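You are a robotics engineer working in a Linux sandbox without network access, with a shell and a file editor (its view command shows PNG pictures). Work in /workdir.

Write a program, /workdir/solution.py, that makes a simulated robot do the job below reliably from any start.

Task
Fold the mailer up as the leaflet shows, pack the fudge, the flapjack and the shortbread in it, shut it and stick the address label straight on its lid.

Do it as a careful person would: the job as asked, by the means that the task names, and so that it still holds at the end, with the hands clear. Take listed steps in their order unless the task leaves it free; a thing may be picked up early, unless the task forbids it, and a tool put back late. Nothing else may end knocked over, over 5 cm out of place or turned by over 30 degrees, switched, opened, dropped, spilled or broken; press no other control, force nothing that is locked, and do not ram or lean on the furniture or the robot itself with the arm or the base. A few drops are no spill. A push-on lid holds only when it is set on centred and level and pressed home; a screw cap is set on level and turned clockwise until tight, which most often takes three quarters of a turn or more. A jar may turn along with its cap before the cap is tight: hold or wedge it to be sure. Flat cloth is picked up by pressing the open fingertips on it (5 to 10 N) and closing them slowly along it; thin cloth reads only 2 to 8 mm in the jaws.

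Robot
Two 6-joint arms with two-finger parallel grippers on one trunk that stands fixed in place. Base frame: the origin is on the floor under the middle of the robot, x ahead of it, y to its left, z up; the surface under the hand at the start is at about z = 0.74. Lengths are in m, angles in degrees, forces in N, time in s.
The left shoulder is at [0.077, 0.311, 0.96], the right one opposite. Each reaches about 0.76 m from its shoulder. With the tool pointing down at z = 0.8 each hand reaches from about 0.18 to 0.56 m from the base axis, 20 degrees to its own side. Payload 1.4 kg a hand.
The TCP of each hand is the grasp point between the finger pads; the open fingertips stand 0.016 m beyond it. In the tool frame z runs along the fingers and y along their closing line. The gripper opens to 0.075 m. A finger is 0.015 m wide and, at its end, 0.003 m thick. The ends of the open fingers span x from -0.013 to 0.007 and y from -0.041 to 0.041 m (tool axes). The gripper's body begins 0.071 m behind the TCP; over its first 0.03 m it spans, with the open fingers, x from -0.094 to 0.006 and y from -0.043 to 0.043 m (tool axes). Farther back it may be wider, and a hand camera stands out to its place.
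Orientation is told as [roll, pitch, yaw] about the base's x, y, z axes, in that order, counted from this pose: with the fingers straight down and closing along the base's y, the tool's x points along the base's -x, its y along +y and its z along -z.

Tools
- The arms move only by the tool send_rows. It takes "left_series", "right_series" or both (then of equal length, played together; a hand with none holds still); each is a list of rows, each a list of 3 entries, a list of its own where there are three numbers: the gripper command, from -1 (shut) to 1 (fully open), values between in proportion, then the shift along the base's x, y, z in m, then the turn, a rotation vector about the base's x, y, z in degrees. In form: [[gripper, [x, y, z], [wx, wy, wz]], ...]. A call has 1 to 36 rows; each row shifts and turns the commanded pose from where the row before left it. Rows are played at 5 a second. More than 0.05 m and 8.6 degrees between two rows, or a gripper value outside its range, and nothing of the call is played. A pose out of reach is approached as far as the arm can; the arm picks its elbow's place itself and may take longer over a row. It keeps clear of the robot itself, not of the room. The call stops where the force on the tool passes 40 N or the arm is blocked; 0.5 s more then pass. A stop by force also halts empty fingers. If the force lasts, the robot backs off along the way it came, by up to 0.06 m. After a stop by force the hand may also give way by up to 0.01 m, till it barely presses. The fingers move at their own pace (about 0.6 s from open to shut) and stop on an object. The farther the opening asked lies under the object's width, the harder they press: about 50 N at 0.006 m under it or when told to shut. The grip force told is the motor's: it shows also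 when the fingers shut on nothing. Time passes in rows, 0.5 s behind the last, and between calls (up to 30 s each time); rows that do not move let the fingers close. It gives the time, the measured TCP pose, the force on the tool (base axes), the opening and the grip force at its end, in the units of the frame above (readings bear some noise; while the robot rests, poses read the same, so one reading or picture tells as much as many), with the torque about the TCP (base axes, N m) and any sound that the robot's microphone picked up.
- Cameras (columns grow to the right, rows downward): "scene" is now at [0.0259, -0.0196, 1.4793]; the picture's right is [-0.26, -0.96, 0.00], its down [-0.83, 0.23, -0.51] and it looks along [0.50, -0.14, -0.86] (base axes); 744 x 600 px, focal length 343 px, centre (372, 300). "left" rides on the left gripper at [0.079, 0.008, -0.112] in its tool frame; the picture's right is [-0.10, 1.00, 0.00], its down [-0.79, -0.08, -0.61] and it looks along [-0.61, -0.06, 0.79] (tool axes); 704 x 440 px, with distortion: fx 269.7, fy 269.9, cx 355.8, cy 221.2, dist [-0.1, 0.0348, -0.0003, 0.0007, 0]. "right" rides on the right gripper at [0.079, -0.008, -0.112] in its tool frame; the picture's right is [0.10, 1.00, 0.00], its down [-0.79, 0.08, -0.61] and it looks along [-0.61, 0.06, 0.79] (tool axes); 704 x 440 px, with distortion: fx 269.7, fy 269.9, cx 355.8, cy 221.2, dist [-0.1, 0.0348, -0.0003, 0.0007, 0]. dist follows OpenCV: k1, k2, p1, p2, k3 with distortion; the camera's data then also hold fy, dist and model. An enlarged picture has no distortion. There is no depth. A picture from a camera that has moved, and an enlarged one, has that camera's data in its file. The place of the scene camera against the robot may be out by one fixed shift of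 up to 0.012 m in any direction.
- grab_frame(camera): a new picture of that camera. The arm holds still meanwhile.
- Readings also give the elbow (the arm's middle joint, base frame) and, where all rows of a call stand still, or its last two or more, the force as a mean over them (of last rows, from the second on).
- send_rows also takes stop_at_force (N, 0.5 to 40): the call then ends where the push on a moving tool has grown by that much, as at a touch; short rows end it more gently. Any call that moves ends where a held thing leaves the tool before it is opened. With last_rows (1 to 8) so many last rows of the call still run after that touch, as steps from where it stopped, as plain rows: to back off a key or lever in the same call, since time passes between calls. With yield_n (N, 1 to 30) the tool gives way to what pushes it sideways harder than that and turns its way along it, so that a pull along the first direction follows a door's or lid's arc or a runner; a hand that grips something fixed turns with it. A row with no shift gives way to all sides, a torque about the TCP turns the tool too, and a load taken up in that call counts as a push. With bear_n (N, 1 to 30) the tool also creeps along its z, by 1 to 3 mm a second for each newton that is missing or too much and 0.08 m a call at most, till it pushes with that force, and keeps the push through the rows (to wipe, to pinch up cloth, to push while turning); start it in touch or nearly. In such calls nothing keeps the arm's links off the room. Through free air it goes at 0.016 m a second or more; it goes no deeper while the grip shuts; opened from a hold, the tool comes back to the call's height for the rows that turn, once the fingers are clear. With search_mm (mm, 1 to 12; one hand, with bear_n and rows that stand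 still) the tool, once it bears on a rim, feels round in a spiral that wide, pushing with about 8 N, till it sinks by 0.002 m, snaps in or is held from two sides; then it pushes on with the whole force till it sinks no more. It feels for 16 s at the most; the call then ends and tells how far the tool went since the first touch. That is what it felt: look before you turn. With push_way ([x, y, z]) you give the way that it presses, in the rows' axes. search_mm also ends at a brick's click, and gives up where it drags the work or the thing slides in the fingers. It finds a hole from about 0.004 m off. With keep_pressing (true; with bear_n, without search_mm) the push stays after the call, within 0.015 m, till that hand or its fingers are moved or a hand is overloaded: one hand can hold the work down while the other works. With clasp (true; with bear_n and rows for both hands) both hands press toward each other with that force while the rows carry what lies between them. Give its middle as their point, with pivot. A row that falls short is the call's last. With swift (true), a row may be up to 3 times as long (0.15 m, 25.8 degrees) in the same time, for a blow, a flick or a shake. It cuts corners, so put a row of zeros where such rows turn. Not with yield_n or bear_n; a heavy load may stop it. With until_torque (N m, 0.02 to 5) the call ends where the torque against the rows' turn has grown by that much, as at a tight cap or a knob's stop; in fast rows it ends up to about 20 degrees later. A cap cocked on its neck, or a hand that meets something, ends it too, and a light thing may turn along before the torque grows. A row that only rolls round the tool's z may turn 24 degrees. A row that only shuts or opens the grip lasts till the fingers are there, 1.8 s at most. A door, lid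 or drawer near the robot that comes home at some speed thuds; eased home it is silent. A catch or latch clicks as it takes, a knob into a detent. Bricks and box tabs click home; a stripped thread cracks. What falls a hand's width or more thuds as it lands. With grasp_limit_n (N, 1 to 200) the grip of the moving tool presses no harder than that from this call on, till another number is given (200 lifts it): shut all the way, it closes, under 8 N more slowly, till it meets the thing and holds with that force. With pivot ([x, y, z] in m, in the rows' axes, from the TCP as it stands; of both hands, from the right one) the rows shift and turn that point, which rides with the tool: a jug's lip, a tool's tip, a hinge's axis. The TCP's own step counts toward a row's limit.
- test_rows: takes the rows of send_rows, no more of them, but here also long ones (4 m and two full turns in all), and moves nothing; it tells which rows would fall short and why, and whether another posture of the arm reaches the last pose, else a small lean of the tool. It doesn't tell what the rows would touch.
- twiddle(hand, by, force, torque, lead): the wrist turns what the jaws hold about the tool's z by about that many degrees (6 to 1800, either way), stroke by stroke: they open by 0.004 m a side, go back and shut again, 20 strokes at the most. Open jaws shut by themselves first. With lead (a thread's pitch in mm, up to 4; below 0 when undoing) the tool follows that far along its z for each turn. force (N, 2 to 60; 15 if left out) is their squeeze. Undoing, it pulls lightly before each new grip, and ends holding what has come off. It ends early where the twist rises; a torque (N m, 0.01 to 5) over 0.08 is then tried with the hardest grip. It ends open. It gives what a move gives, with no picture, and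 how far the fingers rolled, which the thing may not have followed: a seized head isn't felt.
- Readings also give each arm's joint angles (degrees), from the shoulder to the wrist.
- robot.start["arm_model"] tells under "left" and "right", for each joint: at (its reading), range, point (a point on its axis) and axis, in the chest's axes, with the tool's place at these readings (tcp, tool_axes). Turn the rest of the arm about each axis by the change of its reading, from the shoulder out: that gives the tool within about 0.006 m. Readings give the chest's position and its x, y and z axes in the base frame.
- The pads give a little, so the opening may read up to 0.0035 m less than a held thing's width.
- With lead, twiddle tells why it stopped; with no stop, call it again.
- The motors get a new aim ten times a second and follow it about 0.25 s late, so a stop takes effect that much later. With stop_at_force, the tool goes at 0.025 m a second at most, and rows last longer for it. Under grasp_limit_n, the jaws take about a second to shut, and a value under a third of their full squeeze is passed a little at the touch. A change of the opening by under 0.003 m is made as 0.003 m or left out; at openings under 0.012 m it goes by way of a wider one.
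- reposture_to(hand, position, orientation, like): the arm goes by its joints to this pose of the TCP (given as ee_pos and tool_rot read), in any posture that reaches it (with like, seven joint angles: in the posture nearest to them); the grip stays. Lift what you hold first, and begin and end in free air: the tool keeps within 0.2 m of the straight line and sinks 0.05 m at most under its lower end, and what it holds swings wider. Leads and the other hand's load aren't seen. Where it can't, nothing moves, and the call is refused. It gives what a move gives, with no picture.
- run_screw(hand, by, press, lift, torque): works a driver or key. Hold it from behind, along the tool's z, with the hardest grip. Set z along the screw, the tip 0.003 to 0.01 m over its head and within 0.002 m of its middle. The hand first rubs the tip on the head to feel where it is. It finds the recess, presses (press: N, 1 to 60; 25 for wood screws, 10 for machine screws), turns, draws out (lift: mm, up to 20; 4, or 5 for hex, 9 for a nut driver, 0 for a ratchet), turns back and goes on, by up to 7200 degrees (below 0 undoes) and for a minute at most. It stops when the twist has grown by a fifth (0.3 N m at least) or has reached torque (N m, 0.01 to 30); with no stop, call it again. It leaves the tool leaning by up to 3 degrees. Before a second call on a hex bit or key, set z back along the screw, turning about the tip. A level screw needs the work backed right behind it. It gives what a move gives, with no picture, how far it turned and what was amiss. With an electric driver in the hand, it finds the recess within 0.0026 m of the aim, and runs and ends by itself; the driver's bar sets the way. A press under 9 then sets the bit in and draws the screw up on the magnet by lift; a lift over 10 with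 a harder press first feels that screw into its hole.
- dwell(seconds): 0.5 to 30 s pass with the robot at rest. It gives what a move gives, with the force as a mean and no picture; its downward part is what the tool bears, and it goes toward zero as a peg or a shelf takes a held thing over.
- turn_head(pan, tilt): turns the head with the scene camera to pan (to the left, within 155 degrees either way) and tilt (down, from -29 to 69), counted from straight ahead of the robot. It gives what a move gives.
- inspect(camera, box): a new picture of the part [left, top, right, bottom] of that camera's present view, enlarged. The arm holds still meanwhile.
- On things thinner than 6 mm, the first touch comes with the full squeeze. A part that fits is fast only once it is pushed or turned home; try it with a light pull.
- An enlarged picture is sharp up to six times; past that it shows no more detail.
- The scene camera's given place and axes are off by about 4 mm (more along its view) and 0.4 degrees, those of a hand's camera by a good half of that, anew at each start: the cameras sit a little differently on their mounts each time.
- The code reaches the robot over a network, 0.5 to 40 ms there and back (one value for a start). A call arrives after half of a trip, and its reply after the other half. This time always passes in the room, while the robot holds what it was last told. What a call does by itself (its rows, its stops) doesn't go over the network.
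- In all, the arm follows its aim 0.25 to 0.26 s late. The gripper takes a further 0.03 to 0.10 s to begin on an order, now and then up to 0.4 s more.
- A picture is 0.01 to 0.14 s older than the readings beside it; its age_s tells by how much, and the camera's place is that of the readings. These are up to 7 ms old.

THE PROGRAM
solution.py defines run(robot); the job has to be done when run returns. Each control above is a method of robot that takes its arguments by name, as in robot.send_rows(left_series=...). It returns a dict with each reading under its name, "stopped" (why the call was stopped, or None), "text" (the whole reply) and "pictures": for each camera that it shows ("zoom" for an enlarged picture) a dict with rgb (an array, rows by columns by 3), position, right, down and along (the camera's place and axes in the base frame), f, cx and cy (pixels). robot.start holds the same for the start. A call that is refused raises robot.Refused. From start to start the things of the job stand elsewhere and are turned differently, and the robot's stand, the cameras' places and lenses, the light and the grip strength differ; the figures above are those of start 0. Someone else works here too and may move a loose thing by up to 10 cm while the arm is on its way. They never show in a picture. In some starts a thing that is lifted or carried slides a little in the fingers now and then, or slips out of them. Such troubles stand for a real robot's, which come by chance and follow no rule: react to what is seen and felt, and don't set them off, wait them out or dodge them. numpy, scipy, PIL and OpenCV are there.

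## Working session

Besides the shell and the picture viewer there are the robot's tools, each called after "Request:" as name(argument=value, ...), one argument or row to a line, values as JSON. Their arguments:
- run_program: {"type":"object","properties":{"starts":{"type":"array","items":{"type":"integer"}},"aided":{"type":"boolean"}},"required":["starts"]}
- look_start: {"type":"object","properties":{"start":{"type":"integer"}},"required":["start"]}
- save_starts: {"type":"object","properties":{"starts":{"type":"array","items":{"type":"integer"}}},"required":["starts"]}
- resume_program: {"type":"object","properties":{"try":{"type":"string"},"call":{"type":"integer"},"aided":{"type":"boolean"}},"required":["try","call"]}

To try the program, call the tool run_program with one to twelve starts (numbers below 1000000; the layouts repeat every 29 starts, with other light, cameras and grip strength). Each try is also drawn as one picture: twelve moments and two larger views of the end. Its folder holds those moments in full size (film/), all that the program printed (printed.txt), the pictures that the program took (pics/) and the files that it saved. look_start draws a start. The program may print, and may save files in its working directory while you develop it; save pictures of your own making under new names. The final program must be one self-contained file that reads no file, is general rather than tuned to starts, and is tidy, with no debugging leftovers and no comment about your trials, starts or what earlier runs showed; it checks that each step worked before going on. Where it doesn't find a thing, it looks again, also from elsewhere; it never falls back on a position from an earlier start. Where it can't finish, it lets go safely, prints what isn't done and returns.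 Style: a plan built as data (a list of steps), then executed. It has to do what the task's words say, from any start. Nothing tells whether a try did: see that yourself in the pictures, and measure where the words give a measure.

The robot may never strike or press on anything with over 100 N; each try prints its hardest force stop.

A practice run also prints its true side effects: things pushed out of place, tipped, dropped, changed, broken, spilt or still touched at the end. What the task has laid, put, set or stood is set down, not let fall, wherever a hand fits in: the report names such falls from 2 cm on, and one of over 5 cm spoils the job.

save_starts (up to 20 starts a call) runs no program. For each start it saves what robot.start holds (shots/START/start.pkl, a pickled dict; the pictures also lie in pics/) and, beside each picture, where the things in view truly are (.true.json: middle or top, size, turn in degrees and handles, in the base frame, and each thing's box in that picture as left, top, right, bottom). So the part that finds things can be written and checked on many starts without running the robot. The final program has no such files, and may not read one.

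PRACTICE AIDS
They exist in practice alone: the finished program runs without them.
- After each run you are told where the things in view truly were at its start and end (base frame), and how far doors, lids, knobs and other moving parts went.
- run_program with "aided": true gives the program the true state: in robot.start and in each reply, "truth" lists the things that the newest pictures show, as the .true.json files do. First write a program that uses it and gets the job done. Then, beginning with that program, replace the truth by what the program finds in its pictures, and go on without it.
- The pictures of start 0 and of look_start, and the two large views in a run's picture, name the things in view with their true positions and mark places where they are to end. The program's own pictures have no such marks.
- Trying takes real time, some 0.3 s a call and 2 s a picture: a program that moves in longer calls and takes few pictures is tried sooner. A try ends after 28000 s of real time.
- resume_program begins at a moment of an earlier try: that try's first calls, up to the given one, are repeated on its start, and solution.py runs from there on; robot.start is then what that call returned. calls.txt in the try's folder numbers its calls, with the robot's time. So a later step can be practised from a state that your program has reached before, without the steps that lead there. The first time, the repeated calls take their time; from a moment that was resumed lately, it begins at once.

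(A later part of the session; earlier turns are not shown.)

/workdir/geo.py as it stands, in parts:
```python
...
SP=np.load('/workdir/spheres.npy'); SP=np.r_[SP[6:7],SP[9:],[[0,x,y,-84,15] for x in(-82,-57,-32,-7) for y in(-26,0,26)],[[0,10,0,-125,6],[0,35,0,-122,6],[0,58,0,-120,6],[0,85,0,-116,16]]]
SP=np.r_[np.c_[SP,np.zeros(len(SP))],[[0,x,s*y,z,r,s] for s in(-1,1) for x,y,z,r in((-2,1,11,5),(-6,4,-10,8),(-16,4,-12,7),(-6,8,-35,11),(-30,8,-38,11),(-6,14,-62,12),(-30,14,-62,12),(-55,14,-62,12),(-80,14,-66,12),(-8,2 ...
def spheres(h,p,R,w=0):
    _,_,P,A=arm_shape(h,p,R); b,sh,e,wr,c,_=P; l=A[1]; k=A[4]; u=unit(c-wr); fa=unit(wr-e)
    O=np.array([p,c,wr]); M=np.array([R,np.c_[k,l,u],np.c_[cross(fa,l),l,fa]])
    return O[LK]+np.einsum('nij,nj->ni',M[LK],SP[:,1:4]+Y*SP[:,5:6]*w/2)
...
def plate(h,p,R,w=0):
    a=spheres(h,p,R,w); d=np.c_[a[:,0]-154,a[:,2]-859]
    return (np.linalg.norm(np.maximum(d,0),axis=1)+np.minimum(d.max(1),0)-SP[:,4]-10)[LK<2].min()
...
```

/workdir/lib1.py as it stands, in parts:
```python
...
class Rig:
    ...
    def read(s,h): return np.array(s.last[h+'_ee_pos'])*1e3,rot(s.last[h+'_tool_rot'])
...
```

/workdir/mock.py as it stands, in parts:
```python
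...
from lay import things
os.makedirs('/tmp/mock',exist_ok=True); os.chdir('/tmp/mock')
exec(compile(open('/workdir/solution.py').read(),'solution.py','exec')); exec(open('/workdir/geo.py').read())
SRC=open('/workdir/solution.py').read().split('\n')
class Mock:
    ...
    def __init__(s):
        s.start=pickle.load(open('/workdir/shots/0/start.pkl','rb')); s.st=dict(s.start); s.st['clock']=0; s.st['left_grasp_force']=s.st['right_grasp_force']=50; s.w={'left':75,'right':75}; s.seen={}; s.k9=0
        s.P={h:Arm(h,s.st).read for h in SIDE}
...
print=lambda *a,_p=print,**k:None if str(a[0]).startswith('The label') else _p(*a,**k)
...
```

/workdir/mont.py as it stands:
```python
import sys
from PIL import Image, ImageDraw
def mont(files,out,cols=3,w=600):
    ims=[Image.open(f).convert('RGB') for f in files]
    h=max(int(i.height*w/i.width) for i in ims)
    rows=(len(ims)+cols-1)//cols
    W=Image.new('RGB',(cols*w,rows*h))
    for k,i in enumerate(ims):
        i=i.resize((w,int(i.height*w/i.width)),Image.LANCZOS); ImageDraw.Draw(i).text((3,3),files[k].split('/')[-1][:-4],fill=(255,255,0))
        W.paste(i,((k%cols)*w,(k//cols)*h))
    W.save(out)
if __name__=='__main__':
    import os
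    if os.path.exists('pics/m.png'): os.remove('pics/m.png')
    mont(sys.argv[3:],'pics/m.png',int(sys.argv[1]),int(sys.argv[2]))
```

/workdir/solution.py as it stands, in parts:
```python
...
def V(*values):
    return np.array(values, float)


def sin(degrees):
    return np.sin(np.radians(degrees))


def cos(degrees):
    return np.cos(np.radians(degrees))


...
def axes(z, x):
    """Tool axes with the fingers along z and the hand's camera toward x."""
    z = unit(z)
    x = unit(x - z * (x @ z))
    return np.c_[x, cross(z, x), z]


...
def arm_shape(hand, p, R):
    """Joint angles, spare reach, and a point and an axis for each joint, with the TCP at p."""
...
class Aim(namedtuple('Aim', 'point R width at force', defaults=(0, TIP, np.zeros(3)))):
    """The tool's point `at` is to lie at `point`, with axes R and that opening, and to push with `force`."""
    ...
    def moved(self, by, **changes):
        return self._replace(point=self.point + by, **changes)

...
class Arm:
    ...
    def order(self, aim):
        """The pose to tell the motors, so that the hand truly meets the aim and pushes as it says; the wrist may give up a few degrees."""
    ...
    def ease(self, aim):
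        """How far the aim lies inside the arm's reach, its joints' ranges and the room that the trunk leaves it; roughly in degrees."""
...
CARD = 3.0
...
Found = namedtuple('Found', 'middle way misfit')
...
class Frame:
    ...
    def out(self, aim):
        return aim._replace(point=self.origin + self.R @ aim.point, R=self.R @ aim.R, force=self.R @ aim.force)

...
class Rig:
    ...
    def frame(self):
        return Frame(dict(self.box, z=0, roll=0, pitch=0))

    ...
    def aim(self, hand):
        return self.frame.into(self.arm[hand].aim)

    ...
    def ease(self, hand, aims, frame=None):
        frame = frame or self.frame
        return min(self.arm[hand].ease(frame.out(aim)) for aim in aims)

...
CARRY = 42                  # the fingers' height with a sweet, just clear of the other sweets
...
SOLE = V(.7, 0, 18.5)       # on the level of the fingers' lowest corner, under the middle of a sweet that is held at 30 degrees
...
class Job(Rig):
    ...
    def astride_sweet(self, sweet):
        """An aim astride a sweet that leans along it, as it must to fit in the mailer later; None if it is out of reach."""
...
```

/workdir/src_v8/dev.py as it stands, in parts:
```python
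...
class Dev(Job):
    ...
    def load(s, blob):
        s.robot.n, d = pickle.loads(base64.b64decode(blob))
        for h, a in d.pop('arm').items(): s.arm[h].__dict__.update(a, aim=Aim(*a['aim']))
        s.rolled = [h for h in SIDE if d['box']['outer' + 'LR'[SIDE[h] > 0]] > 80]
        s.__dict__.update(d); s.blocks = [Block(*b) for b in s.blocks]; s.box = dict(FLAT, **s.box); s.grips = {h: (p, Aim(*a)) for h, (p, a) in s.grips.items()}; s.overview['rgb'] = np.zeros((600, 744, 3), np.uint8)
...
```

View /workdir/pics/m1.png

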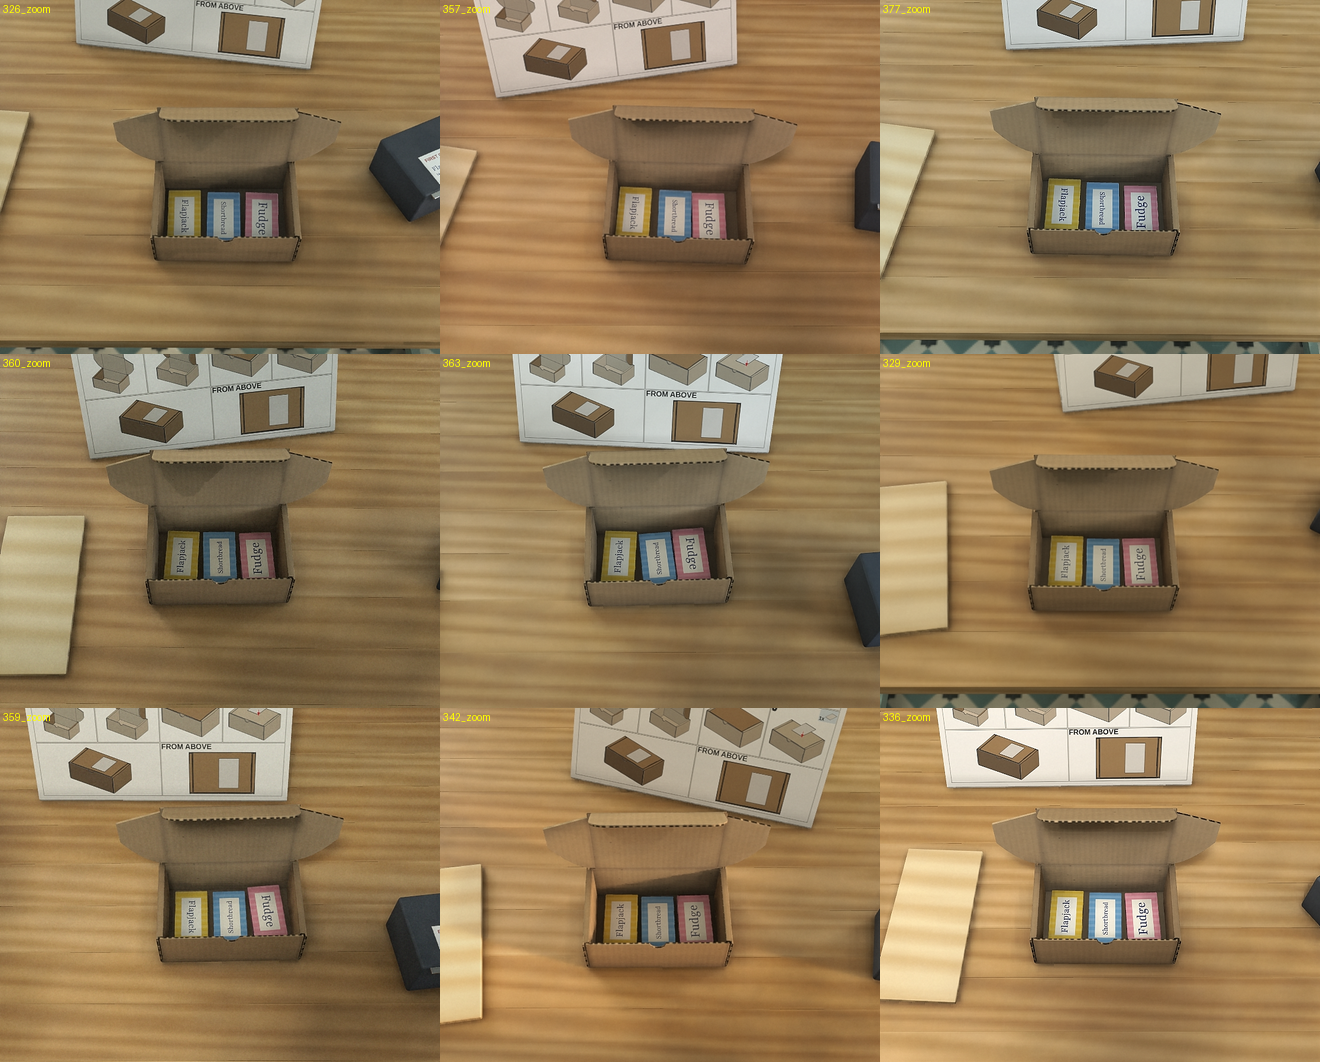

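```bash
cd /workdir; A=runs/113_start22/pics; B=runs/113_start24/pics; C=runs/113_start26/pics; python3 mont.py 4 400 $A/281_zoom.png $A/283_left.png $A/287_zoom.png $A/289_left.png $A/298_zoom.png $A/300_zoom.png $A/303_zoom.png $A/305_left.png $B/242_zoom.png $B/244_left.png $B/266_zoom.png $B/268_left.png $C/266_zoom.png $C/268_left.png $C/287_zoom.png $C/289_left.png; sed -n '245,275p' runs/113_start22/calls.txt | tr '\n' ';'; echo; sed -n '215,245p' runs/113_start24/calls.txt | tr '\n' ';'
```

```text
245 427.0 s inspect;246 430.0 s send_rows;247 430.0 s grab_frame;248 432.7 s send_rows;249 432.8 s grab_frame;250 432.9 s inspect;251 433.0 s inspect;252 436.0 s send_rows;253 436.0 s grab_frame;254 437.0 s send_rows;255 438.4 s send_rows;256 439.7 s send_rows;257 441.4 s send_rows;258 444.9 s send_rows;259 445.7 s reposture_to;260 446.4 s send_rows;261 447.1 s reposture_to;262 447.2 s inspect;263 448.8 s send_rows;264 448.9 s inspect;265 448.9 s grab_frame;266 449.0 s inspect;267 449.1 s inspect;268 452.1 s send_rows;269 452.1 s grab_frame;270 453.1 s send_rows;271 454.1 s send_rows;272 456.0 s send_rows;273 457.0 s send_rows;274 459.9 s send_rows;275 460.7 s send_rows;
215 396.1 s send_rows;216 399.0 s send_rows;217 399.8 s send_rows;218 403.1 s send_rows;219 405.3 s send_rows;220 406.6 s send_rows;221 407.9 s send_rows;222 410.1 s send_rows;223 412.5 s send_rows;224 413.4 s send_rows;225 413.5 s inspect;226 415.1 s send_rows;227 415.1 s inspect;228 415.2 s grab_frame;229 415.4 s inspect;230 415.4 s inspect;231 418.2 s send_rows;232 418.3 s grab_frame;233 419.2 s send_rows;234 420.2 s send_rows;235 422.1 s send_rows;236 423.0 s send_rows;237 426.4 s send_rows;238 427.1 s send_rows;239 427.9 s send_rows;240 427.9 s inspect;241 430.8 s send_rows;242 431.7 s send_rows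;243 432.6 s send_rows;244 434.0 s send_rows;245 435.1 s send_rows;
```

View /workdir/pics/m.png

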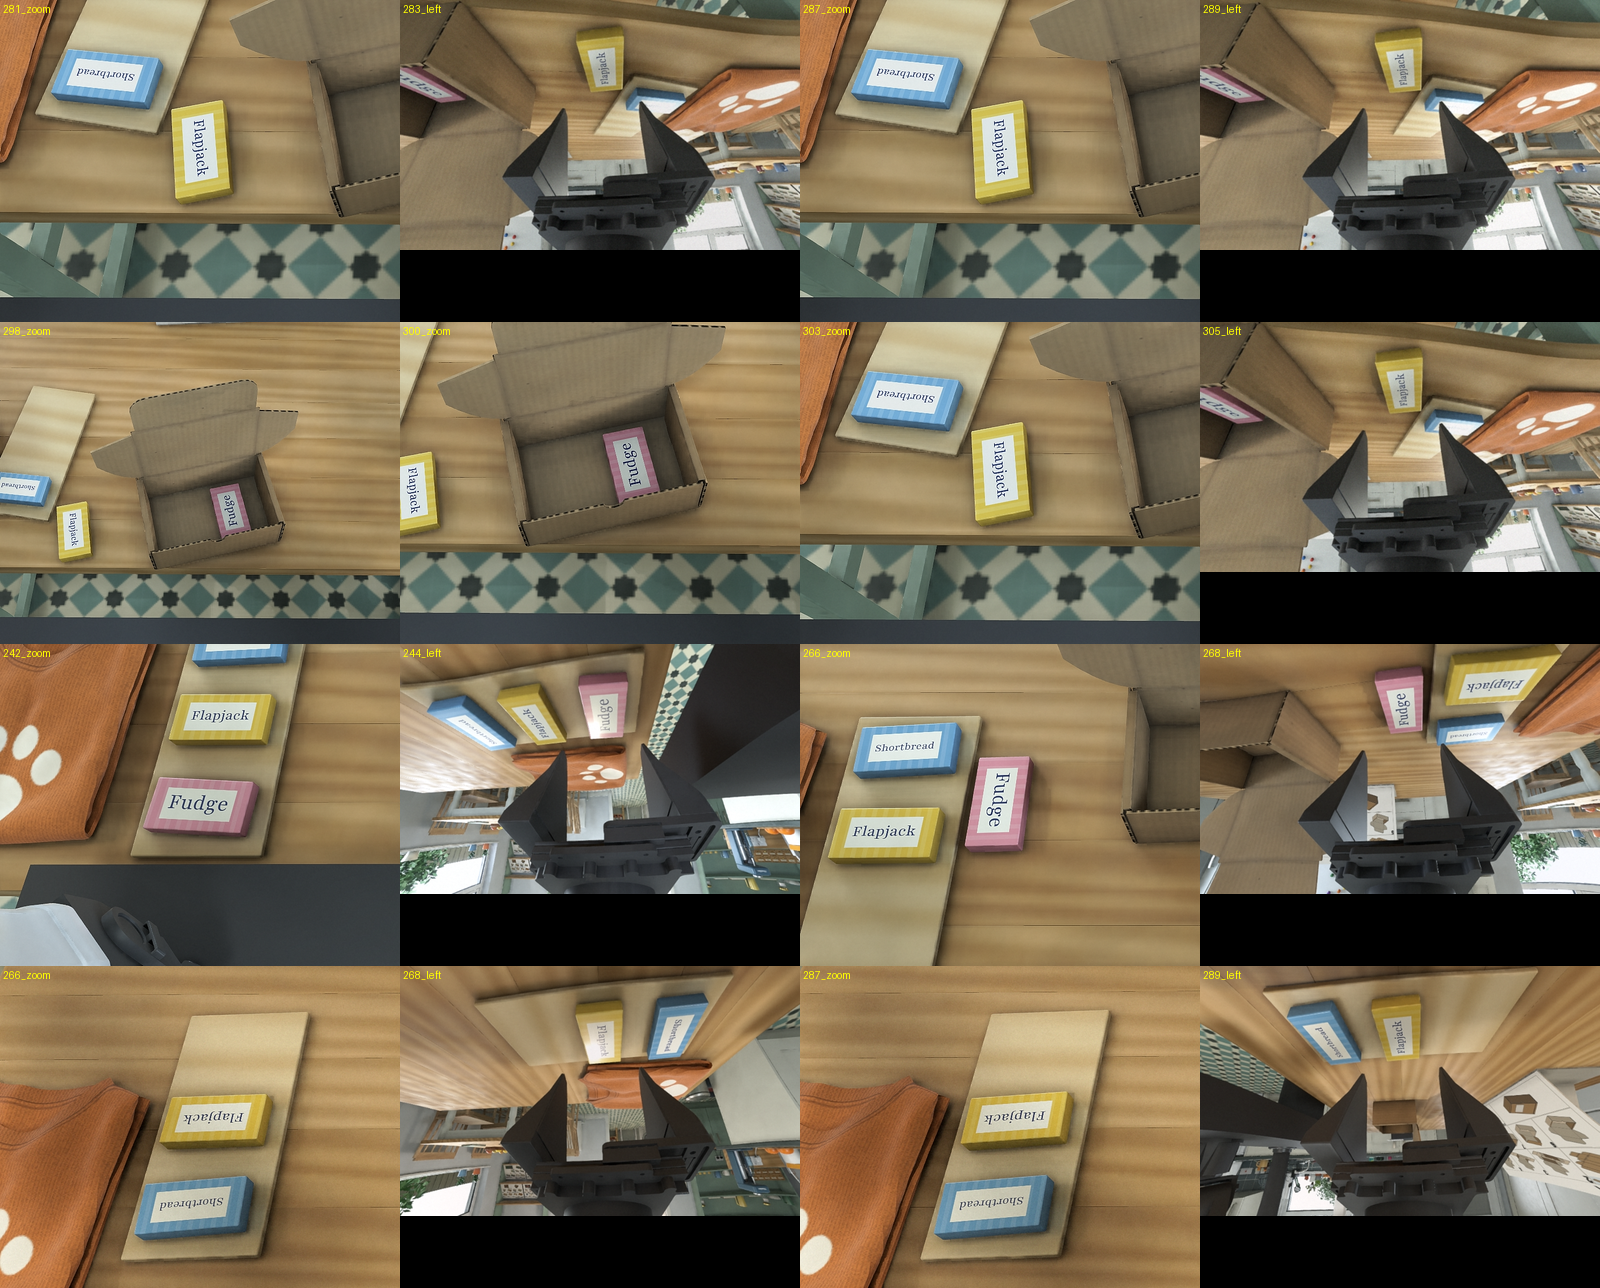

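```bash
cd /workdir; echo "TRIES=4; LAST=15" > e.py; ./mk; cat lz; cat lp
```

```text
#!/bin/bash
# lz RUN [awk range]: compact log
awk "${2:-1}" /workdir/runs/$1*/log.txt | grep -av "park\|withdraw\|settle\|stand_aside\|  zoom" | sed -E 's/(fear|bear|outer|top|inner|wing)[LR]=[0-9]+ ?//g; s/\[0\.8[0-9]*, 0\.8[0-9]*\]//; s/LAB\([^)]*\) ?//; s/\]\[[^]]*\] F/] F/g; s/ t0//g; s/(front|back)[=~](8[6-9]|9[0-2]) ?//g; s/array//; s/ +/ /g' | cut -c1-${3:-150}
#!/bin/bash
d=$(ls -d /workdir/runs/$1* | tail -1)
sed -E 's/(fear|bear|outer|top|inner|wing)[LR]=-?[0-9]+ ?//g; s/(front|back|lid|flap)[=~]-?[0-9]+ ?//g; s/LAB\([^)]*\)\[[^]]*\] ?//; s/stops so far[^N]*N //; s/\[ +/[/g; s/  +/ /g; s/ t0\)/)/g; s/\]\[[^]]*\] F/] F/' $d/log.txt | grep -v -E 'settle|fit|zoom' | grep -E "${2:-.}" | cut -c1-${W:-170}
```

Request:
run_program(
  starts=[22,24,26],
  aided=true,
)

```text
start 22: the program ran to its end; ended at 466 s after 289 calls; force stops 0; side effects: flapjack was let fall 3 cm into its place; picture: runs/114_start22/film.png
truly, at the start (base frame, m): mailer middle [0.45, -0.088, 0.741], turned -109.0 degrees; fudge middle [0.563, 0.306, 0.756], turned 78.0 degrees; mailer inside top [0.454, -0.09, 0.743], turned -109.0 degrees; flapjack middle [0.478, 0.319, 0.756], turned 81.0 degrees; shortbread middle [0.392, 0.333, 0.756], turned 84.0 degrees; address label middle [0.444, -0.428, 0.815], turned -79.0 degrees; orange t-shirt middle [0.421, 0.511, 0.751], its own corners (two of the hem, then the upper outer ends) [[0.54, 0.535, 0.753], [0.538, 0.47, 0.749], [0.452, 0.441, 0.749], [0.453, 0.584, 0.751]], the middle of its top edge [0.546, 0.514, 0.748], 27% lying open; label feeder middle [0.482, -0.421, 0.777], turned -79.0 degrees; mailer right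 inner wall middle [0.38, -0.285, 0.741], turned to 0.0 degrees (shut 90.0, open 0.0); home bakes board middle [0.478, 0.319, 0.744], turned 81.0 degrees; mailer right wall top middle [0.393, -0.25, 0.741], turned to 0.0 degrees (shut 90.0, open 0.0); mailer right outer wall middle [0.405, -0.214, 0.741], turned to 0.0 degrees (shut 90.0, open 0.0); mailer right front ear middle [0.32, -0.172, 0.741], turned to -0.0 degrees (shut 90.0, open 0.0); mailer right back ear middle [0.498, -0.236, 0.741], turned to 0.0 degrees (shut 90.0, open 0.0)
truly, at the end (base frame, m): mailer middle [0.347, 0.024, 0.741], turned -76.0 degrees; fudge middle [0.359, -0.01, 0.751], turned 15.0 degrees; mailer inside top [0.351, 0.025, 0.743], turned -76.0 degrees; flapjack middle [0.321, 0.231, 0.748], turned -166.0 degrees; shortbread middle [0.392, 0.333, 0.756], turned 84.0 degrees; address label middle [0.444, -0.428, 0.815], turned -79.0 degrees; mailer left lid wing middle [0.381, 0.148, 0.871], turned to -0.5 degrees (shut 90.0, open 0.0); label feeder middle [0.482, -0.421, 0.777], turned -79.0 degrees; mailer left wall top middle [0.324, 0.116, 0.811], turned to 84.4 degrees (shut 90.0, open 0.0); home bakes board middle [0.478, 0.319, 0.744], turned 81.0 degrees; orange t-shirt middle [0.421, 0.511, 0.751], its own corners (two of the hem, then the upper outer ends) [[0.54, 0.535, 0.753], [0.538, 0.47, 0.749], [0.452, 0.441, 0.749], [0.453, 0.584, 0.751]], the middle of its top edge [0.546, 0.514, 0.748], 27% lying open; mailer left outer wall middle [0.324, 0.119, 0.776], turned to 89.6 degrees (shut 90.0, open 0.0); mailer left inner wall middle [0.325, 0.112, 0.777], turned to 95.0 degrees (shut 90.0, open 0.0); mailer left front ear middle [0.292, 0.108, 0.775], turned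 to 89.6 degrees (shut 90.0, open 0.0); mailer tuck flap middle [0.408, 0.039, 0.961], turned to -0.0 degrees (shut 90.0, open 0.0); mailer right lid wing middle [0.435, -0.071, 0.871], turned to 0.2 degrees (shut 90.0, open 0.0)
truly, parts that move: mailer right inner wall turns from 90 (shut) to 0 (open) degrees: 0 at the start, -0.2 to 110.7 on the way, 98.8 at the end; mailer right wall top turns from 90 (shut) to 0 (open) degrees: 0 at the start, -0.1 to 99.2 on the way, 80.6 at the end; mailer right outer wall turns from 90 (shut) to 0 (open) degrees: 0 at the start, -2 to 90.3 on the way, 89.7 at the end; mailer right front ear turns from 90 (shut) to 0 (open) degrees: -0 at the start, -0 to 142.3 on the way, 89.6 at the end; mailer right back ear turns from 90 (shut) to 0 (open) degrees: 0 at the start, -21.8 to 161.6 on the way, 89.6 at the end; mailer front wall turns from 90 (shut) to 0 (open) degrees: 0 at the start, -37 to 91.5 on the way, 89.9 at the end; mailer left front ear turns from 90 (shut) to 0 (open) degrees: -0 at the start, -0 to 136.2 on the way, 89.6 at the end; mailer left outer wall turns from 90 (shut) to 0 (open) degrees: 0 at the start, -1.8 to 90.4 on the way, 89.6 at the end
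Trying to pack the flapjack: the arm was stopped: out of reach.
Trying to pack the flapjack: the arm was stopped: out of reach.
Trying to pack the flapjack: the arm was stopped: out of reach.
Trying to pack the flapjack: the arm was stopped: out of reach.

start 24: the program ran to its end; ended at 537 s after 322 calls; force stops 0; side effects: none; picture: runs/114_start24/film.png
truly, at the start (base frame, m): mailer middle [0.371, 0.006, 0.741], turned -69.0 degrees; fudge middle [0.236, 0.362, 0.756], turned -93.0 degrees; mailer inside top [0.375, 0.007, 0.743], turned -69.0 degrees; flapjack middle [0.323, 0.362, 0.756], turned -90.0 degrees; shortbread middle [0.41, 0.362, 0.756], turned -87.0 degrees; address label middle [0.348, -0.354, 0.815], turned -85.0 degrees; label feeder middle [0.386, -0.351, 0.777], turned -85.0 degrees; mailer left inner wall middle [0.298, 0.2, 0.741], turned to 0.0 degrees (shut 90.0, open 0.0); mailer left wall top middle [0.312, 0.166, 0.741], turned to 0.0 degrees (shut 90.0, open 0.0); home bakes board middle [0.323, 0.362, 0.744], turned -90.0 degrees; mailer left outer wall middle [0.325, 0.13, 0.741], turned to 0.0 degrees (shut 90.0, open 0.0); mailer left back ear middle [0.417, 0.154, 0.741], turned to 0.0 degrees (shut 90.0, open 0.0); mailer left front ear middle [0.24, 0.087, 0.741], turned to -0.0 degrees (shut 90.0, open 0.0); mailer right inner wall middle [0.444, -0.189, 0.741], turned to 0.0 degrees (shut 90.0, open 0.0); mailer left lid wing middle [0.511, 0.178, 0.741], turned to 0.0 degrees (shut 90.0, open 0.0); mailer right front ear middle [0.326, -0.142, 0.741], turned to -0.0 degrees (shut 90.0, open 0.0)
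truly, at the end (base frame, m): mailer middle [0.388, 0.051, 0.741], turned -87.0 degrees; fudge middle [0.398, -0.005, 0.751], turned -177.0 degrees; mailer inside top [0.392, 0.051, 0.743], turned -87.0 degrees; flapjack middle [0.387, 0.107, 0.751], turned -178.0 degrees; shortbread middle [0.391, 0.051, 0.751], turned 3.0 degrees; address label middle [0.348, -0.354, 0.815], turned -85.0 degrees; mailer left wall top middle [0.384, 0.146, 0.811], turned to 83.4 degrees (shut 90.0, open 0.0); mailer left lid wing middle [0.447, 0.166, 0.871], turned to 0.8 degrees (shut 90.0, open 0.0); mailer left front ear middle [0.35, 0.144, 0.775], turned to 89.6 degrees (shut 90.0, open 0.0); mailer left outer wall middle [0.384, 0.149, 0.776], turned to 89.6 degrees (shut 90.0, open 0.0); mailer left inner wall middle [0.384, 0.142, 0.777], turned to 95.9 degrees (shut 90.0, open 0.0); home bakes board middle [0.324, 0.363, 0.744], turned -90.0 degrees; mailer front wall middle [0.327, 0.048, 0.776], turned to 89.9 degrees (shut 90.0, open 0.0); mailer lid middle [0.452, 0.054, 0.87], turned to -0.9 degrees (shut 90.0, open 0.0); label feeder middle [0.386, -0.351, 0.777], turned -85.0 degrees; mailer tuck flap middle [0.455, 0.054, 0.961], turned to -0.3 degrees (shut 90.0, open 0.0)
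truly, parts that move: mailer left inner wall turns from 90 (shut) to 0 (open) degrees: 0 at the start, 0 to 111.1 on the way, 95.9 at the end; mailer left wall top turns from 90 (shut) to 0 (open) degrees: 0 at the start, -0.1 to 99.5 on the way, 83.4 at the end; mailer left outer wall turns from 90 (shut) to 0 (open) degrees: 0 at the start, -1.4 to 90.4 on the way, 89.6 at the end; mailer left back ear turns from 90 (shut) to 0 (open) degrees: 0 at the start, -50.9 to 159 on the way, 89.5 at the end; mailer left front ear turns from 90 (shut) to 0 (open) degrees: -0 at the start, -0 to 141.2 on the way, 89.6 at the end; mailer right inner wall turns from 90 (shut) to 0 (open) degrees: 0 at the start, -0.1 to 106.4 on the way, 98.4 at the end; mailer left lid wing turns from 90 (shut) to 0 (open) degrees: 0 at the start, 0 to 1.1 on the way, 0.8 at the end; mailer right front ear turns from 90 (shut) to 0 (open) degrees: -0 at the start, -0 to 141.9 on the way, 89.6 at the end
Trying to pack the flapjack: the flapjack is not firmly in the jaws.

start 26: the program ran to its end; ended at 484 s after 276 calls; force stops 0; side effects: none; picture: runs/114_start26/film.png
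truly, at the start (base frame, m): mailer middle [0.365, 0.017, 0.741], turned -72.0 degrees; fudge middle [0.492, 0.433, 0.756], turned 89.0 degrees; mailer inside top [0.369, 0.018, 0.743], turned -72.0 degrees; flapjack middle [0.405, 0.43, 0.756], turned 92.0 degrees; shortbread middle [0.318, 0.427, 0.756], turned 95.0 degrees; address label middle [0.361, -0.319, 0.815], turned -83.0 degrees; mailer front wall middle [0.274, -0.013, 0.741], turned to 0.0 degrees (shut 90.0, open 0.0); orange t-shirt middle [0.321, 0.611, 0.751], its own corners (two of the hem, then the upper outer ends) [[0.44, 0.635, 0.753], [0.438, 0.57, 0.749], [0.352, 0.541, 0.749], [0.353, 0.684, 0.751]], the middle of its top edge [0.446, 0.614, 0.748], 27% lying open; mailer left front ear middle [0.237, 0.104, 0.741], turned to -0.0 degrees (shut 90.0, open 0.0); mailer right front ear middle [0.313, -0.129, 0.741], turned to -0.0 degrees (shut 90.0, open 0.0); mailer left outer wall middle [0.324, 0.143, 0.741], turned to 0.0 degrees (shut 90.0, open 0.0); mailer right outer wall middle [0.407, -0.11, 0.741], turned to 0.0 degrees (shut 90.0, open 0.0); mailer left wall top middle [0.312, 0.179, 0.741], turned to 0.0 degrees (shut 90.0, open 0.0); mailer back wall middle [0.457, 0.046, 0.741], turned to -0.0 degrees (shut 90.0, open 0.0); mailer right wall top middle [0.418, -0.146, 0.741], turned to 0.0 degrees (shut 90.0, open 0.0); mailer left back ear middle [0.417, 0.162, 0.741], turned to 0.0 degrees (shut 90.0, open 0.0)
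truly, at the end (base frame, m): mailer middle [0.383, 0.043, 0.741], turned -89.0 degrees; fudge middle [0.388, -0.012, 0.751], turned 1.0 degrees; mailer inside top [0.387, 0.043, 0.743], turned -89.0 degrees; flapjack middle [0.392, 0.097, 0.751], turned 176.0 degrees; shortbread middle [0.384, 0.043, 0.751], turned 1.0 degrees; address label middle [0.361, -0.319, 0.815], turned -83.0 degrees; mailer left wall top middle [0.382, 0.138, 0.811], turned to 82.0 degrees (shut 90.0, open 0.0); mailer left lid wing middle [0.445, 0.157, 0.871], turned to 1.0 degrees (shut 90.0, open 0.0); mailer left front ear middle [0.348, 0.138, 0.775], turned to 89.6 degrees (shut 90.0, open 0.0); mailer left outer wall middle [0.382, 0.142, 0.776], turned to 89.6 degrees (shut 90.0, open 0.0); mailer left inner wall middle [0.382, 0.134, 0.777], turned to 97.4 degrees (shut 90.0, open 0.0); mailer lid middle [0.447, 0.044, 0.87], turned to -0.9 degrees (shut 90.0, open 0.0); mailer front wall middle [0.322, 0.042, 0.776], turned to 90.0 degrees (shut 90.0, open 0.0); mailer tuck flap middle [0.449, 0.044, 0.961], turned to -0.0 degrees (shut 90.0, open 0.0); label feeder middle [0.398, -0.314, 0.777], turned -83.0 degrees; mailer back wall middle [0.445, 0.044, 0.776], turned to 89.4 degrees (shut 90.0, open 0.0)
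truly, parts that move: mailer front wall turns from 90 (shut) to 0 (open) degrees: 0 at the start, -36.7 to 93.7 on the way, 90 at the end; mailer left front ear turns from 90 (shut) to 0 (open) degrees: -0 at the start, -0 to 138.3 on the way, 89.6 at the end; mailer right front ear turns from 90 (shut) to 0 (open) degrees: -0 at the start, -0 to 143.4 on the way, 89.6 at the end; mailer left outer wall turns from 90 (shut) to 0 (open) degrees: 0 at the start, -1.3 to 90.3 on the way, 89.6 at the end; mailer right outer wall turns from 90 (shut) to 0 (open) degrees: 0 at the start, -1.6 to 90.3 on the way, 89.7 at the end; mailer left wall top turns from 90 (shut) to 0 (open) degrees: 0 at the start, 0 to 98.9 on the way, 82 at the end; mailer back wall turns from 90 (shut) to 0 (open) degrees: -0 at the start, -0.1 to 150.6 on the way, 89.4 at the end; mailer right wall top turns from 90 (shut) to 0 (open) degrees: 0 at the start, -0.1 to 99.2 on the way, 80.6 at the end
```

```bash
cd /workdir; ./lz 114_start22 '/saved 10/,/GAVE/' 330 | head -120
```

```text
== saved 10 at call 180 346s M(373 -2 1|-90) 
181 347s slide:1095 l [-1.6 -3.1 -1.2] F[0 0 0] w2.4/57 M(372 27 2|-90 t1) 
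182 349s release_front:1070 l [-1.4 -1. -2. ] F[-1 2 -1] w28.6/0 M(372 27 0|-90) 
183 350s release_front:1071 l [-0.9 -1.3 -1.9] F[ 3 -1 -5] w28.6/0 M(372 27 0|-90) 
 fit (374.7 30.9|-89.9) q0.70 
== saved 11 at call 186 353s M(372 27 0|-90) 
 inside fudge 0.00
 find_sweet fudge (([565.6, 313.9, 756. ]), 79, 1.6)
 find_sweet fudge (([565.2, 313.8, 756. ]), 79, 0.7)
 find_sweet flapjack (([479.1, 326.4, 756. ]), 82, 0.8)
 find_sweet shortbread None
192 360s hover_over_sweet:1351 l [-1.3 1.2 2.4] F[-1 -1 0] w72.1/0 M(372 27 0|-90) 
 find_sweet fudge (([565.7, 315.7, 756. ]), 76, 2.9)
194 361s pick:1364 l [0.4 1.3 0.2] F[1 3 2] w72.1/0 M(372 27 0|-90) 
195 363s pick:1366 l [ 0.4 0.5 13. ] F[ 0 -2 4] w72.1/0 M(372 27 0|-90) 
196 364s pick:1371 l [ 0.3 -1.3 -1.8] F[ -2 -11 2] w72.1/0 M(372 27 0|-90) 
197 367s pick:1372 l [0.2 0.4 0. ] F[-1 -5 0] w47.8/16 M(372 27 0|-90) 
198 368s pick:1375 l [-0.7 -4.1 -8.7] F[ 0 -1 -4] w47.8/15 M(372 27 0|-90) 
199 370s pack:1399 l [-1.2 -4.1 -4.2] F[ 1 4 -1] w47.8/15 M(347 24 0|-76) 
 fit (349.6 26.7|-75.4) q0.71 
202 374s pack:1403 l [ 0.1 -2.2 3.5] F[-3 -2 2] w47.8/15 M(347 24 0|-76) fud(36 -1 35|1 t1) 
204 376s pack:1406 l [1.1 0.9 5.7] F[-1 0 2] w47.8/16 M(347 24 0|-76) fud(36 3 11|1 t1) 
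205 378s pack:1407 l [0.8 0.8 3.5] F[0 0 0] w54.7/0 M(347 24 0|-76) fud(36 3 10|1) 
206 379s pack:1408 l [-0.2 2. -2. ] F[ 1 0 -2] w54.7/0 M(347 24 0|-76) fud(36 3 10|1) 
207 381s leave_box:1431 l [3. 2.6 3.9] F[5 1 1] w54.7/0 M(347 24 0|-76) fud(36 3 10|1) 
 inside fudge 0.68
== saved 12 at call 208 381s M(347 24 0|-76) fud(36 3 10|1) 
 inside flapjack 0.00
 find_sweet flapjack (([479.2, 326.8, 756. ]), 83, 1.2)
 find_sweet flapjack (([479.1, 326.6, 756. ]), 82, 0.8)
 find_sweet fudge None
 find_sweet shortbread (([393.1, 339.6, 756. ]), 85, 0.6)
214 387s hover_over_sweet:1351 l [1.2 0.3 4.5] F[1 1 1] w72.1/0 M(347 24 0|-76) fud(36 3 10|1) 
 find_sweet flapjack (([471.8, 330.8, 756. ]), 82, 2.1)
216 388s pick:1364 l [-1.8 1.6 5.5] F[0 3 2] w72.1/0 M(347 24 0|-76) fud(36 3 10|1) 
220 393s pick:1366 l [ 1.6 1.9 11.2] F[-1 -5 7] w72.1/0 M(347 24 0|-76) fud(36 3 10|1) 
221 394s pick:1371 l [ 0.8 -2.1 -3. ] F[-1 0 0] w72.1/0 M(347 24 0|-76) fud(36 3 10|1) 
222 397s pick:1372 l [ 0.8 -0.1 -1.5] F[ 1 -1 0] w47.8/15 M(347 24 0|-76) fud(36 3 10|1) 
223 398s pick:1375 l [ 0.2 -1.9 -6.2] F[ 0 2 -3] w47.8/14 M(347 24 0|-76) fud(36 3 10|1) 
224 402s pack:1399 l [-2. -2.1 -0.8] F[-3 2 1] w47.8/14 M(347 24 0|-76) fud(36 3 10|1) 
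 fit (349.4 26.7|-75.4) q0.71 
226 403s pack:1403 l [0. 0. 0.] F[ 0 1 -2] w47.8/14 left hand out of reach, approached as far as the arm can: row 2 (row 2: the arm would meet the robot's body; short by 0.025 m and 0.0 degrees) M(347 24 0|-76) fud(36 3 10|1) 
!! step 13 pack the flapjack [('pack', 1403), ('move', 1797), ('move', 666)] Trouble('the arm was stopped: out of reach')
227 403s recover:915 l [0. 0. 0.] F[ 1 2 -1] w47.8/14 left hand out of reach, approached as far as the arm can: row 1 (row 1: the arm would meet the robot's body; short by 0.009 m and 0.0 degrees) M(347 24 0|-76) fud(36 3 10|1) 
 fit (349.4 26.7|-75.4) q0.71 
 inside flapjack 0.00
 find_sweet flapjack (([321.3, 235. , 756. ]), 15, 1.0)
 find_sweet flapjack (([319.9, 234.1, 756. ]), 14, 1.1)
 find_sweet fudge None
 find_sweet shortbread (([393.4, 339.8, 756. ]), 86, 0.8)
241 418s hover_over_sweet:1351 l [ 0.5 -1.1 1.5] F[ 0 -2 4] w72.4/0 M(347 24 0|-76) fud(36 3 10|1) 
 find_sweet flapjack (([315.4, 235.4, 756. ]), 15, 3.2)
243 419s pick:1364 l [0. 0. 0.] F[ 0 -1 1] w72.4/0 left hand out of reach, approached as far as the arm can: row 2 (row 2: the arm would meet the robot's body; short by 0.013 m and 2.0 degrees) M(347 24 0|-76) fud(36 3 10|1) 
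!! step 13 pack the flapjack [('pack', 1396), ('pick', 1364), ('move', 1797), ('move', 666)] Trouble('the arm was stopped: out of reach')
 fit (349.6 26.8|-75.5) q0.71 
 inside flapjack 0.00
 find_sweet flapjack (([321.2, 234.9, 756. ]), 14, 1.1)
 find_sweet flapjack (([320.1, 234. , 756. ]), 14, 1.1)
 find_sweet fudge None
 find_sweet shortbread (([393.2, 340. , 756. ]), 86, 0.8)
257 434s hover_over_sweet:1351 l [-0.4 0.2 1.5] F[-1 1 2] w72.1/0 M(347 24 0|-76) fud(36 3 10|1) 
 find_sweet flapjack (([315.2, 234.8, 756. ]), 15, 3.3)
259 435s pick:1364 l [0. 0. 0.] F[-1 -1 1] w72.1/0 left hand out of reach, approached as far as the arm can: row 2 (row 2: the arm would meet the robot's body; short by 0.011 m and 2.0 degrees) M(347 24 0|-76) fud(36 3 10|1) 
!! step 13 pack the flapjack [('pack', 1396), ('pick', 1364), ('move', 1797), ('move', 666)] Trouble('the arm was stopped: out of reach')
 fit (349.9 27.0|-75.6) q0.71 
 inside flapjack 0.00
 find_sweet flapjack (([321.3, 235. , 756. ]), 15, 1.0)
 find_sweet flapjack (([319.9, 234.2, 756. ]), 14, 1.1)
 find_sweet fudge None
 find_sweet shortbread (([393.4, 339.8, 756. ]), 86, 0.8)
273 449s hover_over_sweet:1351 l [ 0.5 -0.4 0.3] F[-1 -1 2] w71.7/0 M(347 24 0|-76) fud(36 3 10|1) 
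 find_sweet flapjack (([315. , 234.3, 756. ]), 14, 3.3)
 find_sweet flapjack (([321.3, 235. , 756. ]), 15, 1.0)
 find_sweet flapjack (([319.9, 234.2, 756. ]), 14, 1.1)
 find_sweet fudge None
 find_sweet shortbread (([393.4, 339.9, 756. ]), 86, 0.8)
279 455s hover_over_sweet:1351 l [0.1 0.1 0.8] F[-1 1 -1] w72.4/0 M(347 24 0|-76) fud(36 3 10|1) 
 find_sweet flapjack (([315.3, 234.2, 756. ]), 14, 3.2)
281 456s pick:1364 l [0. 0. 0.] F[-2 -3 1] w72.4/0 left hand out of reach, approached as far as the arm can: row 2 (row 2: the arm would meet the robot's body; short by 0.012 m and 2.0 degrees) M(347 24 0|-76) fud(36 3 10|1) 
!! step 13 pack the flapjack [('pack', 1396), ('pick', 1364), ('move', 1797), ('move', 666)] Trouble('the arm was stopped: out of reach')
 fit (350.0 27.0|-75.6) q0.71 
GAVE UP at 13
```

```bash
cd /workdir; cat geo.py; cat fitbody.py | head -40; python3 -c "
import numpy as np; np.set_printoptions(precision=0,suppress=True); print(np.load('spheres.npy'))"; ./lz 114_start24 '/saved 12/,/saved 13/' 200 | head -24; grep -a "would meet the robot's body" runs/1[01]*/log.txt | cut -c1-60 | head -20
```

```text
# collision spheres for dry runs (needs a_arm loaded)
SP=np.load('/workdir/spheres.npy'); SP=np.r_[SP[6:7],SP[9:],[[0,x,y,-84,15] for x in(-82,-57,-32,-7) for y in(-26,0,26)],[[0,10,0,-125,6],[0,35,0,-122,6],[0,58,0,-120,6],[0,85,0,-116,16]]]
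SP=np.r_[np.c_[SP,np.zeros(len(SP))],[[0,x,s*y,z,r,s] for s in(-1,1) for x,y,z,r in((-2,1,11,5),(-6,4,-10,8),(-16,4,-12,7),(-6,8,-35,11),(-30,8,-38,11),(-6,14,-62,12),(-30,14,-62,12),(-55,14,-62,12),(-80,14,-66,12),(-8,20,-78,12),(-80,20,-78,12))]]; LK=SP[:,0].astype(int)
def spheres(h,p,R,w=0):
    _,_,P,A=arm_shape(h,p,R); b,sh,e,wr,c,_=P; l=A[1]; k=A[4]; u=unit(c-wr); fa=unit(wr-e)
    O=np.array([p,c,wr]); M=np.array([R,np.c_[k,l,u],np.c_[cross(fa,l),l,fa]])
    return O[LK]+np.einsum('nij,nj->ni',M[LK],SP[:,1:4]+Y*SP[:,5:6]*w/2)
def gap(PL,PR):
    a,b=spheres('left',*PL),spheres('right',*PR); return (np.linalg.norm(a[:,None]-b[None],axis=-1)-SP[:,4][:,None]-SP[:,4]).min()
def plate(h,p,R,w=0):
    a=spheres(h,p,R,w); d=np.c_[a[:,0]-154,a[:,2]-859]
    return (np.linalg.norm(np.maximum(d,0),axis=1)+np.minimum(d.max(1),0)-SP[:,4]-10)[LK<2].min()
def table(h,p,R,w=0):
    a=spheres(h,p,R,w); return (a[:,2]-740-SP[:,4])[(SP[:,3]<-30)|(LK>0)].min()
def margins(h,p,R,w=0):
    j,m,_,_=arm_shape(h,p,R); return m,np.minimum(j-JOINT_RANGE[:,0],JOINT_RANGE[:,1]-j).min(),plate(h,p,R,w),table(h,p,R,w)
from mock import *
import re,collections
from scipy.optimize import least_squares
o=json.load(open('/workdir/runs/017_start11/probe.json')); S=[]
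print(collections.Counter(re.sub(r'[\d.]{3,}','',x['text'])[:90].replace('left','').replace('right','') for x in o).most_common(5))
for x in o:
    m=re.match(r"\w+ hand would fall short: row 2 \(row 2: the arm would meet the robot's body; short by ([\d.]+) m and 0.0 deg",x['text'])
    if m: p=np.array(x['p1'])+X*float(m[1])*1e3; S.append((x['h'],p,np.array(x['R'])))
print(len(S))
A=np.array([spheres(*s) for s in S]); r=SP[:,4]
def dist(b):
    d=np.stack([A[...,0]-b[0],abs(A[...,1])-b[1],abs(A[...,2]-b[2])-b[3]],-1); d=np.linalg.norm(np.maximum(d,0),axis=-1)+np.minimum(d.max(-1),0)-r-b[4]
    d=d[:,LK<2]; return d.min(1),d.argmin(1)
b=least_squares(lambda b:dist(b)[0],[156,400,880,15,5],loss='soft_l1',f_scale=3).x
d,a=dist(b); print(b,np.percentile(d,[1,5,25,50,75,95,99]))
for k in np.unique(a): print(SP[LK<2][k].round(),(a==k).sum(),np.percentile(d[a==k],[10,50,90]),[np.median([d[i] for i in range(len(S)) if a[i]==k and S[i][0]==h] or [0]).round() for h in('left','right')])
xs=A[...,0]-r; xs[:,LK>=2]=1e9; k=xs.argmin(1); P=A[np.arange(len(A)),k]; mx=xs.min(1); right=np.array([s[0]=='right' for s in S])
for z0 in range(720,1000,25):
    m=right&(P[:,2]>=z0)&(P[:,2]<z0+25)
    if m.any(): print('z',z0,m.sum(),np.percentile(mx[m],[10,50,90]))
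for y0 in range(-100,400,50):
    m=right&(-P[:,1]>=y0)&(-P[:,1]<y0+50)
    if m.any(): print('y',y0,m.sum(),np.percentile(mx[m],[10,50,90]))
def dist(b):
    d=np.stack([A[...,0]-b[0],A[...,2]-b[1]],-1); d=np.linalg.norm(np.maximum(d,0),axis=-1)+np.minimum(d.max(-1),0)-r-b[2]
    return d[:,LK<2].min(1)
b=least_squares(lambda b:dist(b)[right],[160,850,2],loss='soft_l1',f_scale=3).x
print('B',b,np.percentile(dist(b)[right],[1,5,25,50,75,95,99]),np.percentile(dist(b)[~right],[1,5,25,50,75,95,99]))
[[   0.  -19.  -12.   23.    7.]
 [   0.  -19.    9.  -21.    7.]
 [   0.   -8.   44.  -74.    2.]
 [   0.  -28.  -42.  -74.    4.]
 [   0.  -91.   24.  -68.   11.]
 [   0.  -86.  -36.  -80.    8.]
 [   0.  -43.   -1. -150.   31.]
 [   0.   90.   -0. -119.   10.]
 [   0.   30.   -1. -118.    4.]
 [   1.   46.    2.   12.   24.]
 [   1.   73.   -0.    8.   30.]
 [   1.   73.   -0.  -17.   30.]
 [   1.    3.   -0.  -45.   42.]
 [   1.   15.   31.  -77.   20.]
 [   1.   11.  -16.  -73.   34.]
 [   2.  -11.    2.  -32.   37.]
 [   2.   59.    8. -107.   51.]
 [   2.   50.   19. -179.   53.]]
== saved 12 at call 232 416s M(388 51 0|-87) fud(36 5 10|-2) 
 inside flapjack 0.00
 find_sweet flapjack (([322.4, 357.3, 756. ]), 90, 1.1)
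 find_sweet flapjack (([322. , 357.2, 756. ]), 89, 1.0)
 find_sweet fudge None
 find_sweet shortbread (([409.4, 355. , 756. ]), 92, 0.7)
238 424s hover_over_sweet:1351 l [-0.1 -1.2 2. ] F[0 0 1] w72.2/0 M(388 51 0|-87) fud(36 5 10|-2) 
 find_sweet flapjack None
 find_sweet flapjack (([322.6, 357.4, 756. ]), 89, 1.1)
 find_sweet flapjack (([321.9, 357.3, 756. ]), 90, 1.0)
 find_sweet fudge None
 find_sweet shortbread (([409.4, 355.1, 756. ]), 92, 0.6)
244 434s hover_over_sweet:1351 l [ 2. -2.3 2.1] F[-3 -5 1] w71.7/0 M(388 51 0|-87) fud(36 5 10|-2) 
 find_sweet flapjack None
246 435s pick:1364 l [0.8 0.2 4. ] F[3 0 2] w71.7/0 M(388 51 0|-87) fud(36 5 10|-2) 
248 438s pick:1366 l [-0.2 0.6 12.8] F[ 1 -10 20] w71.7/0 M(388 51 0|-87) fud(36 5 10|-2) 
249 439s pick:1371 l [ 0.4 -1.5 -3.3] F[ 2 2 -1] w71.7/0 M(388 51 0|-87) fud(36 5 10|-2) 
250 442s pick:1372 l [ 0.7 -0.9 -3.6] F[-1 1 -1] w47.6/14 M(388 51 0|-87) fud(36 5 10|-2) 
251 443s pick:1375 l [ 2. -3.9 -7.5] F[-1 1 -4] w47.6/14 M(388 51 0|-87) fud(36 5 10|-2) 
252 STOP stopped in row 5 (left hand): the held thing left the tool; the comman
253 448s pack:1399 l [-3.2 -3. -4.2] F[ 1 4 -2] w0.3/0 M(388 51 0|-87) fud(36 5 10|-2) 
!! step 13 pack the flapjack [('pack', 1400), ('check_held', 1385)] Trouble('the flapjack is not firmly in the jaws')
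 fit (376.4 42.9|-89.0) q0.73 
 inside flapjack 0.00
runs/114_start22/log.txt:226 403s pack:1403 l [0. 0. 0.][0. 
runs/114_start22/log.txt:227 403s recover:915 l [0. 0. 0.][0
runs/114_start22/log.txt:243 419s pick:1364 l [0. 0. 0.][0. 
runs/114_start22/log.txt:259 435s pick:1364 l [0. 0. 0.][0. 
runs/114_start22/log.txt:281 456s pick:1364 l [0. 0. 0.][0. 
```

```bash
cd /workdir; cat > /tmp/t.py <<'EOF'
import sys,pickle,os
os.chdir('/tmp/mock')
exec(compile(open('/workdir/solution.py').read(),'solution.py','exec')); exec(open('/workdir/geo.py').read())
class R0: start=pickle.load(open('/workdir/shots/0/start.pkl','rb'))
g=Dev(Spy(R0)); g.load(base64.b64encode(open('/workdir/runs/114_start22/state_12.pkl','rb').read()))
a=g.arm['left']; print(a.offsets,a.trim,g.box['x'],g.box['y'],g.box['yaw'])
sw=Found(V(315.3,234.5,756),V(cos(14.5),sin(14.5),0),0); gr=g.astride_sweet(sw)
def rep(aim):
    o=g.frame.out(aim); p,R=a.order(o); S=spheres('left',p,R,aim.width); k=np.argmin(np.where(LK<2,S[:,0]-SP[:,4],1e9))
    print(o.point,R[:,2],R[:,0],'ease %.1f'%a.ease(o),'plate %.1f'%plate('left',p,R,aim.width),S[k],SP[k],arm_shape('left',p,R)[0])
for d in(75,22,0,-20): rep(gr.moved(d*Z))
inside = Aim(V(-35, 3, CARD + 5), axes(V(0, sin(30), -cos(30)), -Y), 0, SOLE)
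for y in range(-20,70,10): rep(inside._replace(point=V(-225, y, CARRY)))
for pt in (V(-195, 0, CARRY + 12), V(-160, -8, 94), V(-35, -5, 98)): rep(inside._replace(point=pt))
EOF
python3 /tmp/t.py; grep -a "^cal" runs/114_start22/log.txt
```

```text
cal (array([ 1.4,  0.1,  0.3,  0.3, -1. ,  2.6]), array([-0.5, -1.5, -1.8,  0. ,  0. ,  0. ])) (array([ 0.3, -0.5,  0.5, -2.2,  0.7,  0.3]), array([-1.3,  0.3, -0.5, -0.1,  0. , -0. ])) [  0.4  -0.5 -13.7  -0.2   0.3   0.9] (453.7 -83.8|-108.9) Traceback (most recent call last):
  File "/tmp/t.py", line 5, in <module>
    g=Dev(Spy(R0)); g.load(base64.b64encode(open('/workdir/runs/114_start22/state_12.pkl','rb').read()))
          ~~~^^^^
  File "solution.py", line 1761, in __init__
AttributeError: type object 'R0' has no attribute 'Refused'
```

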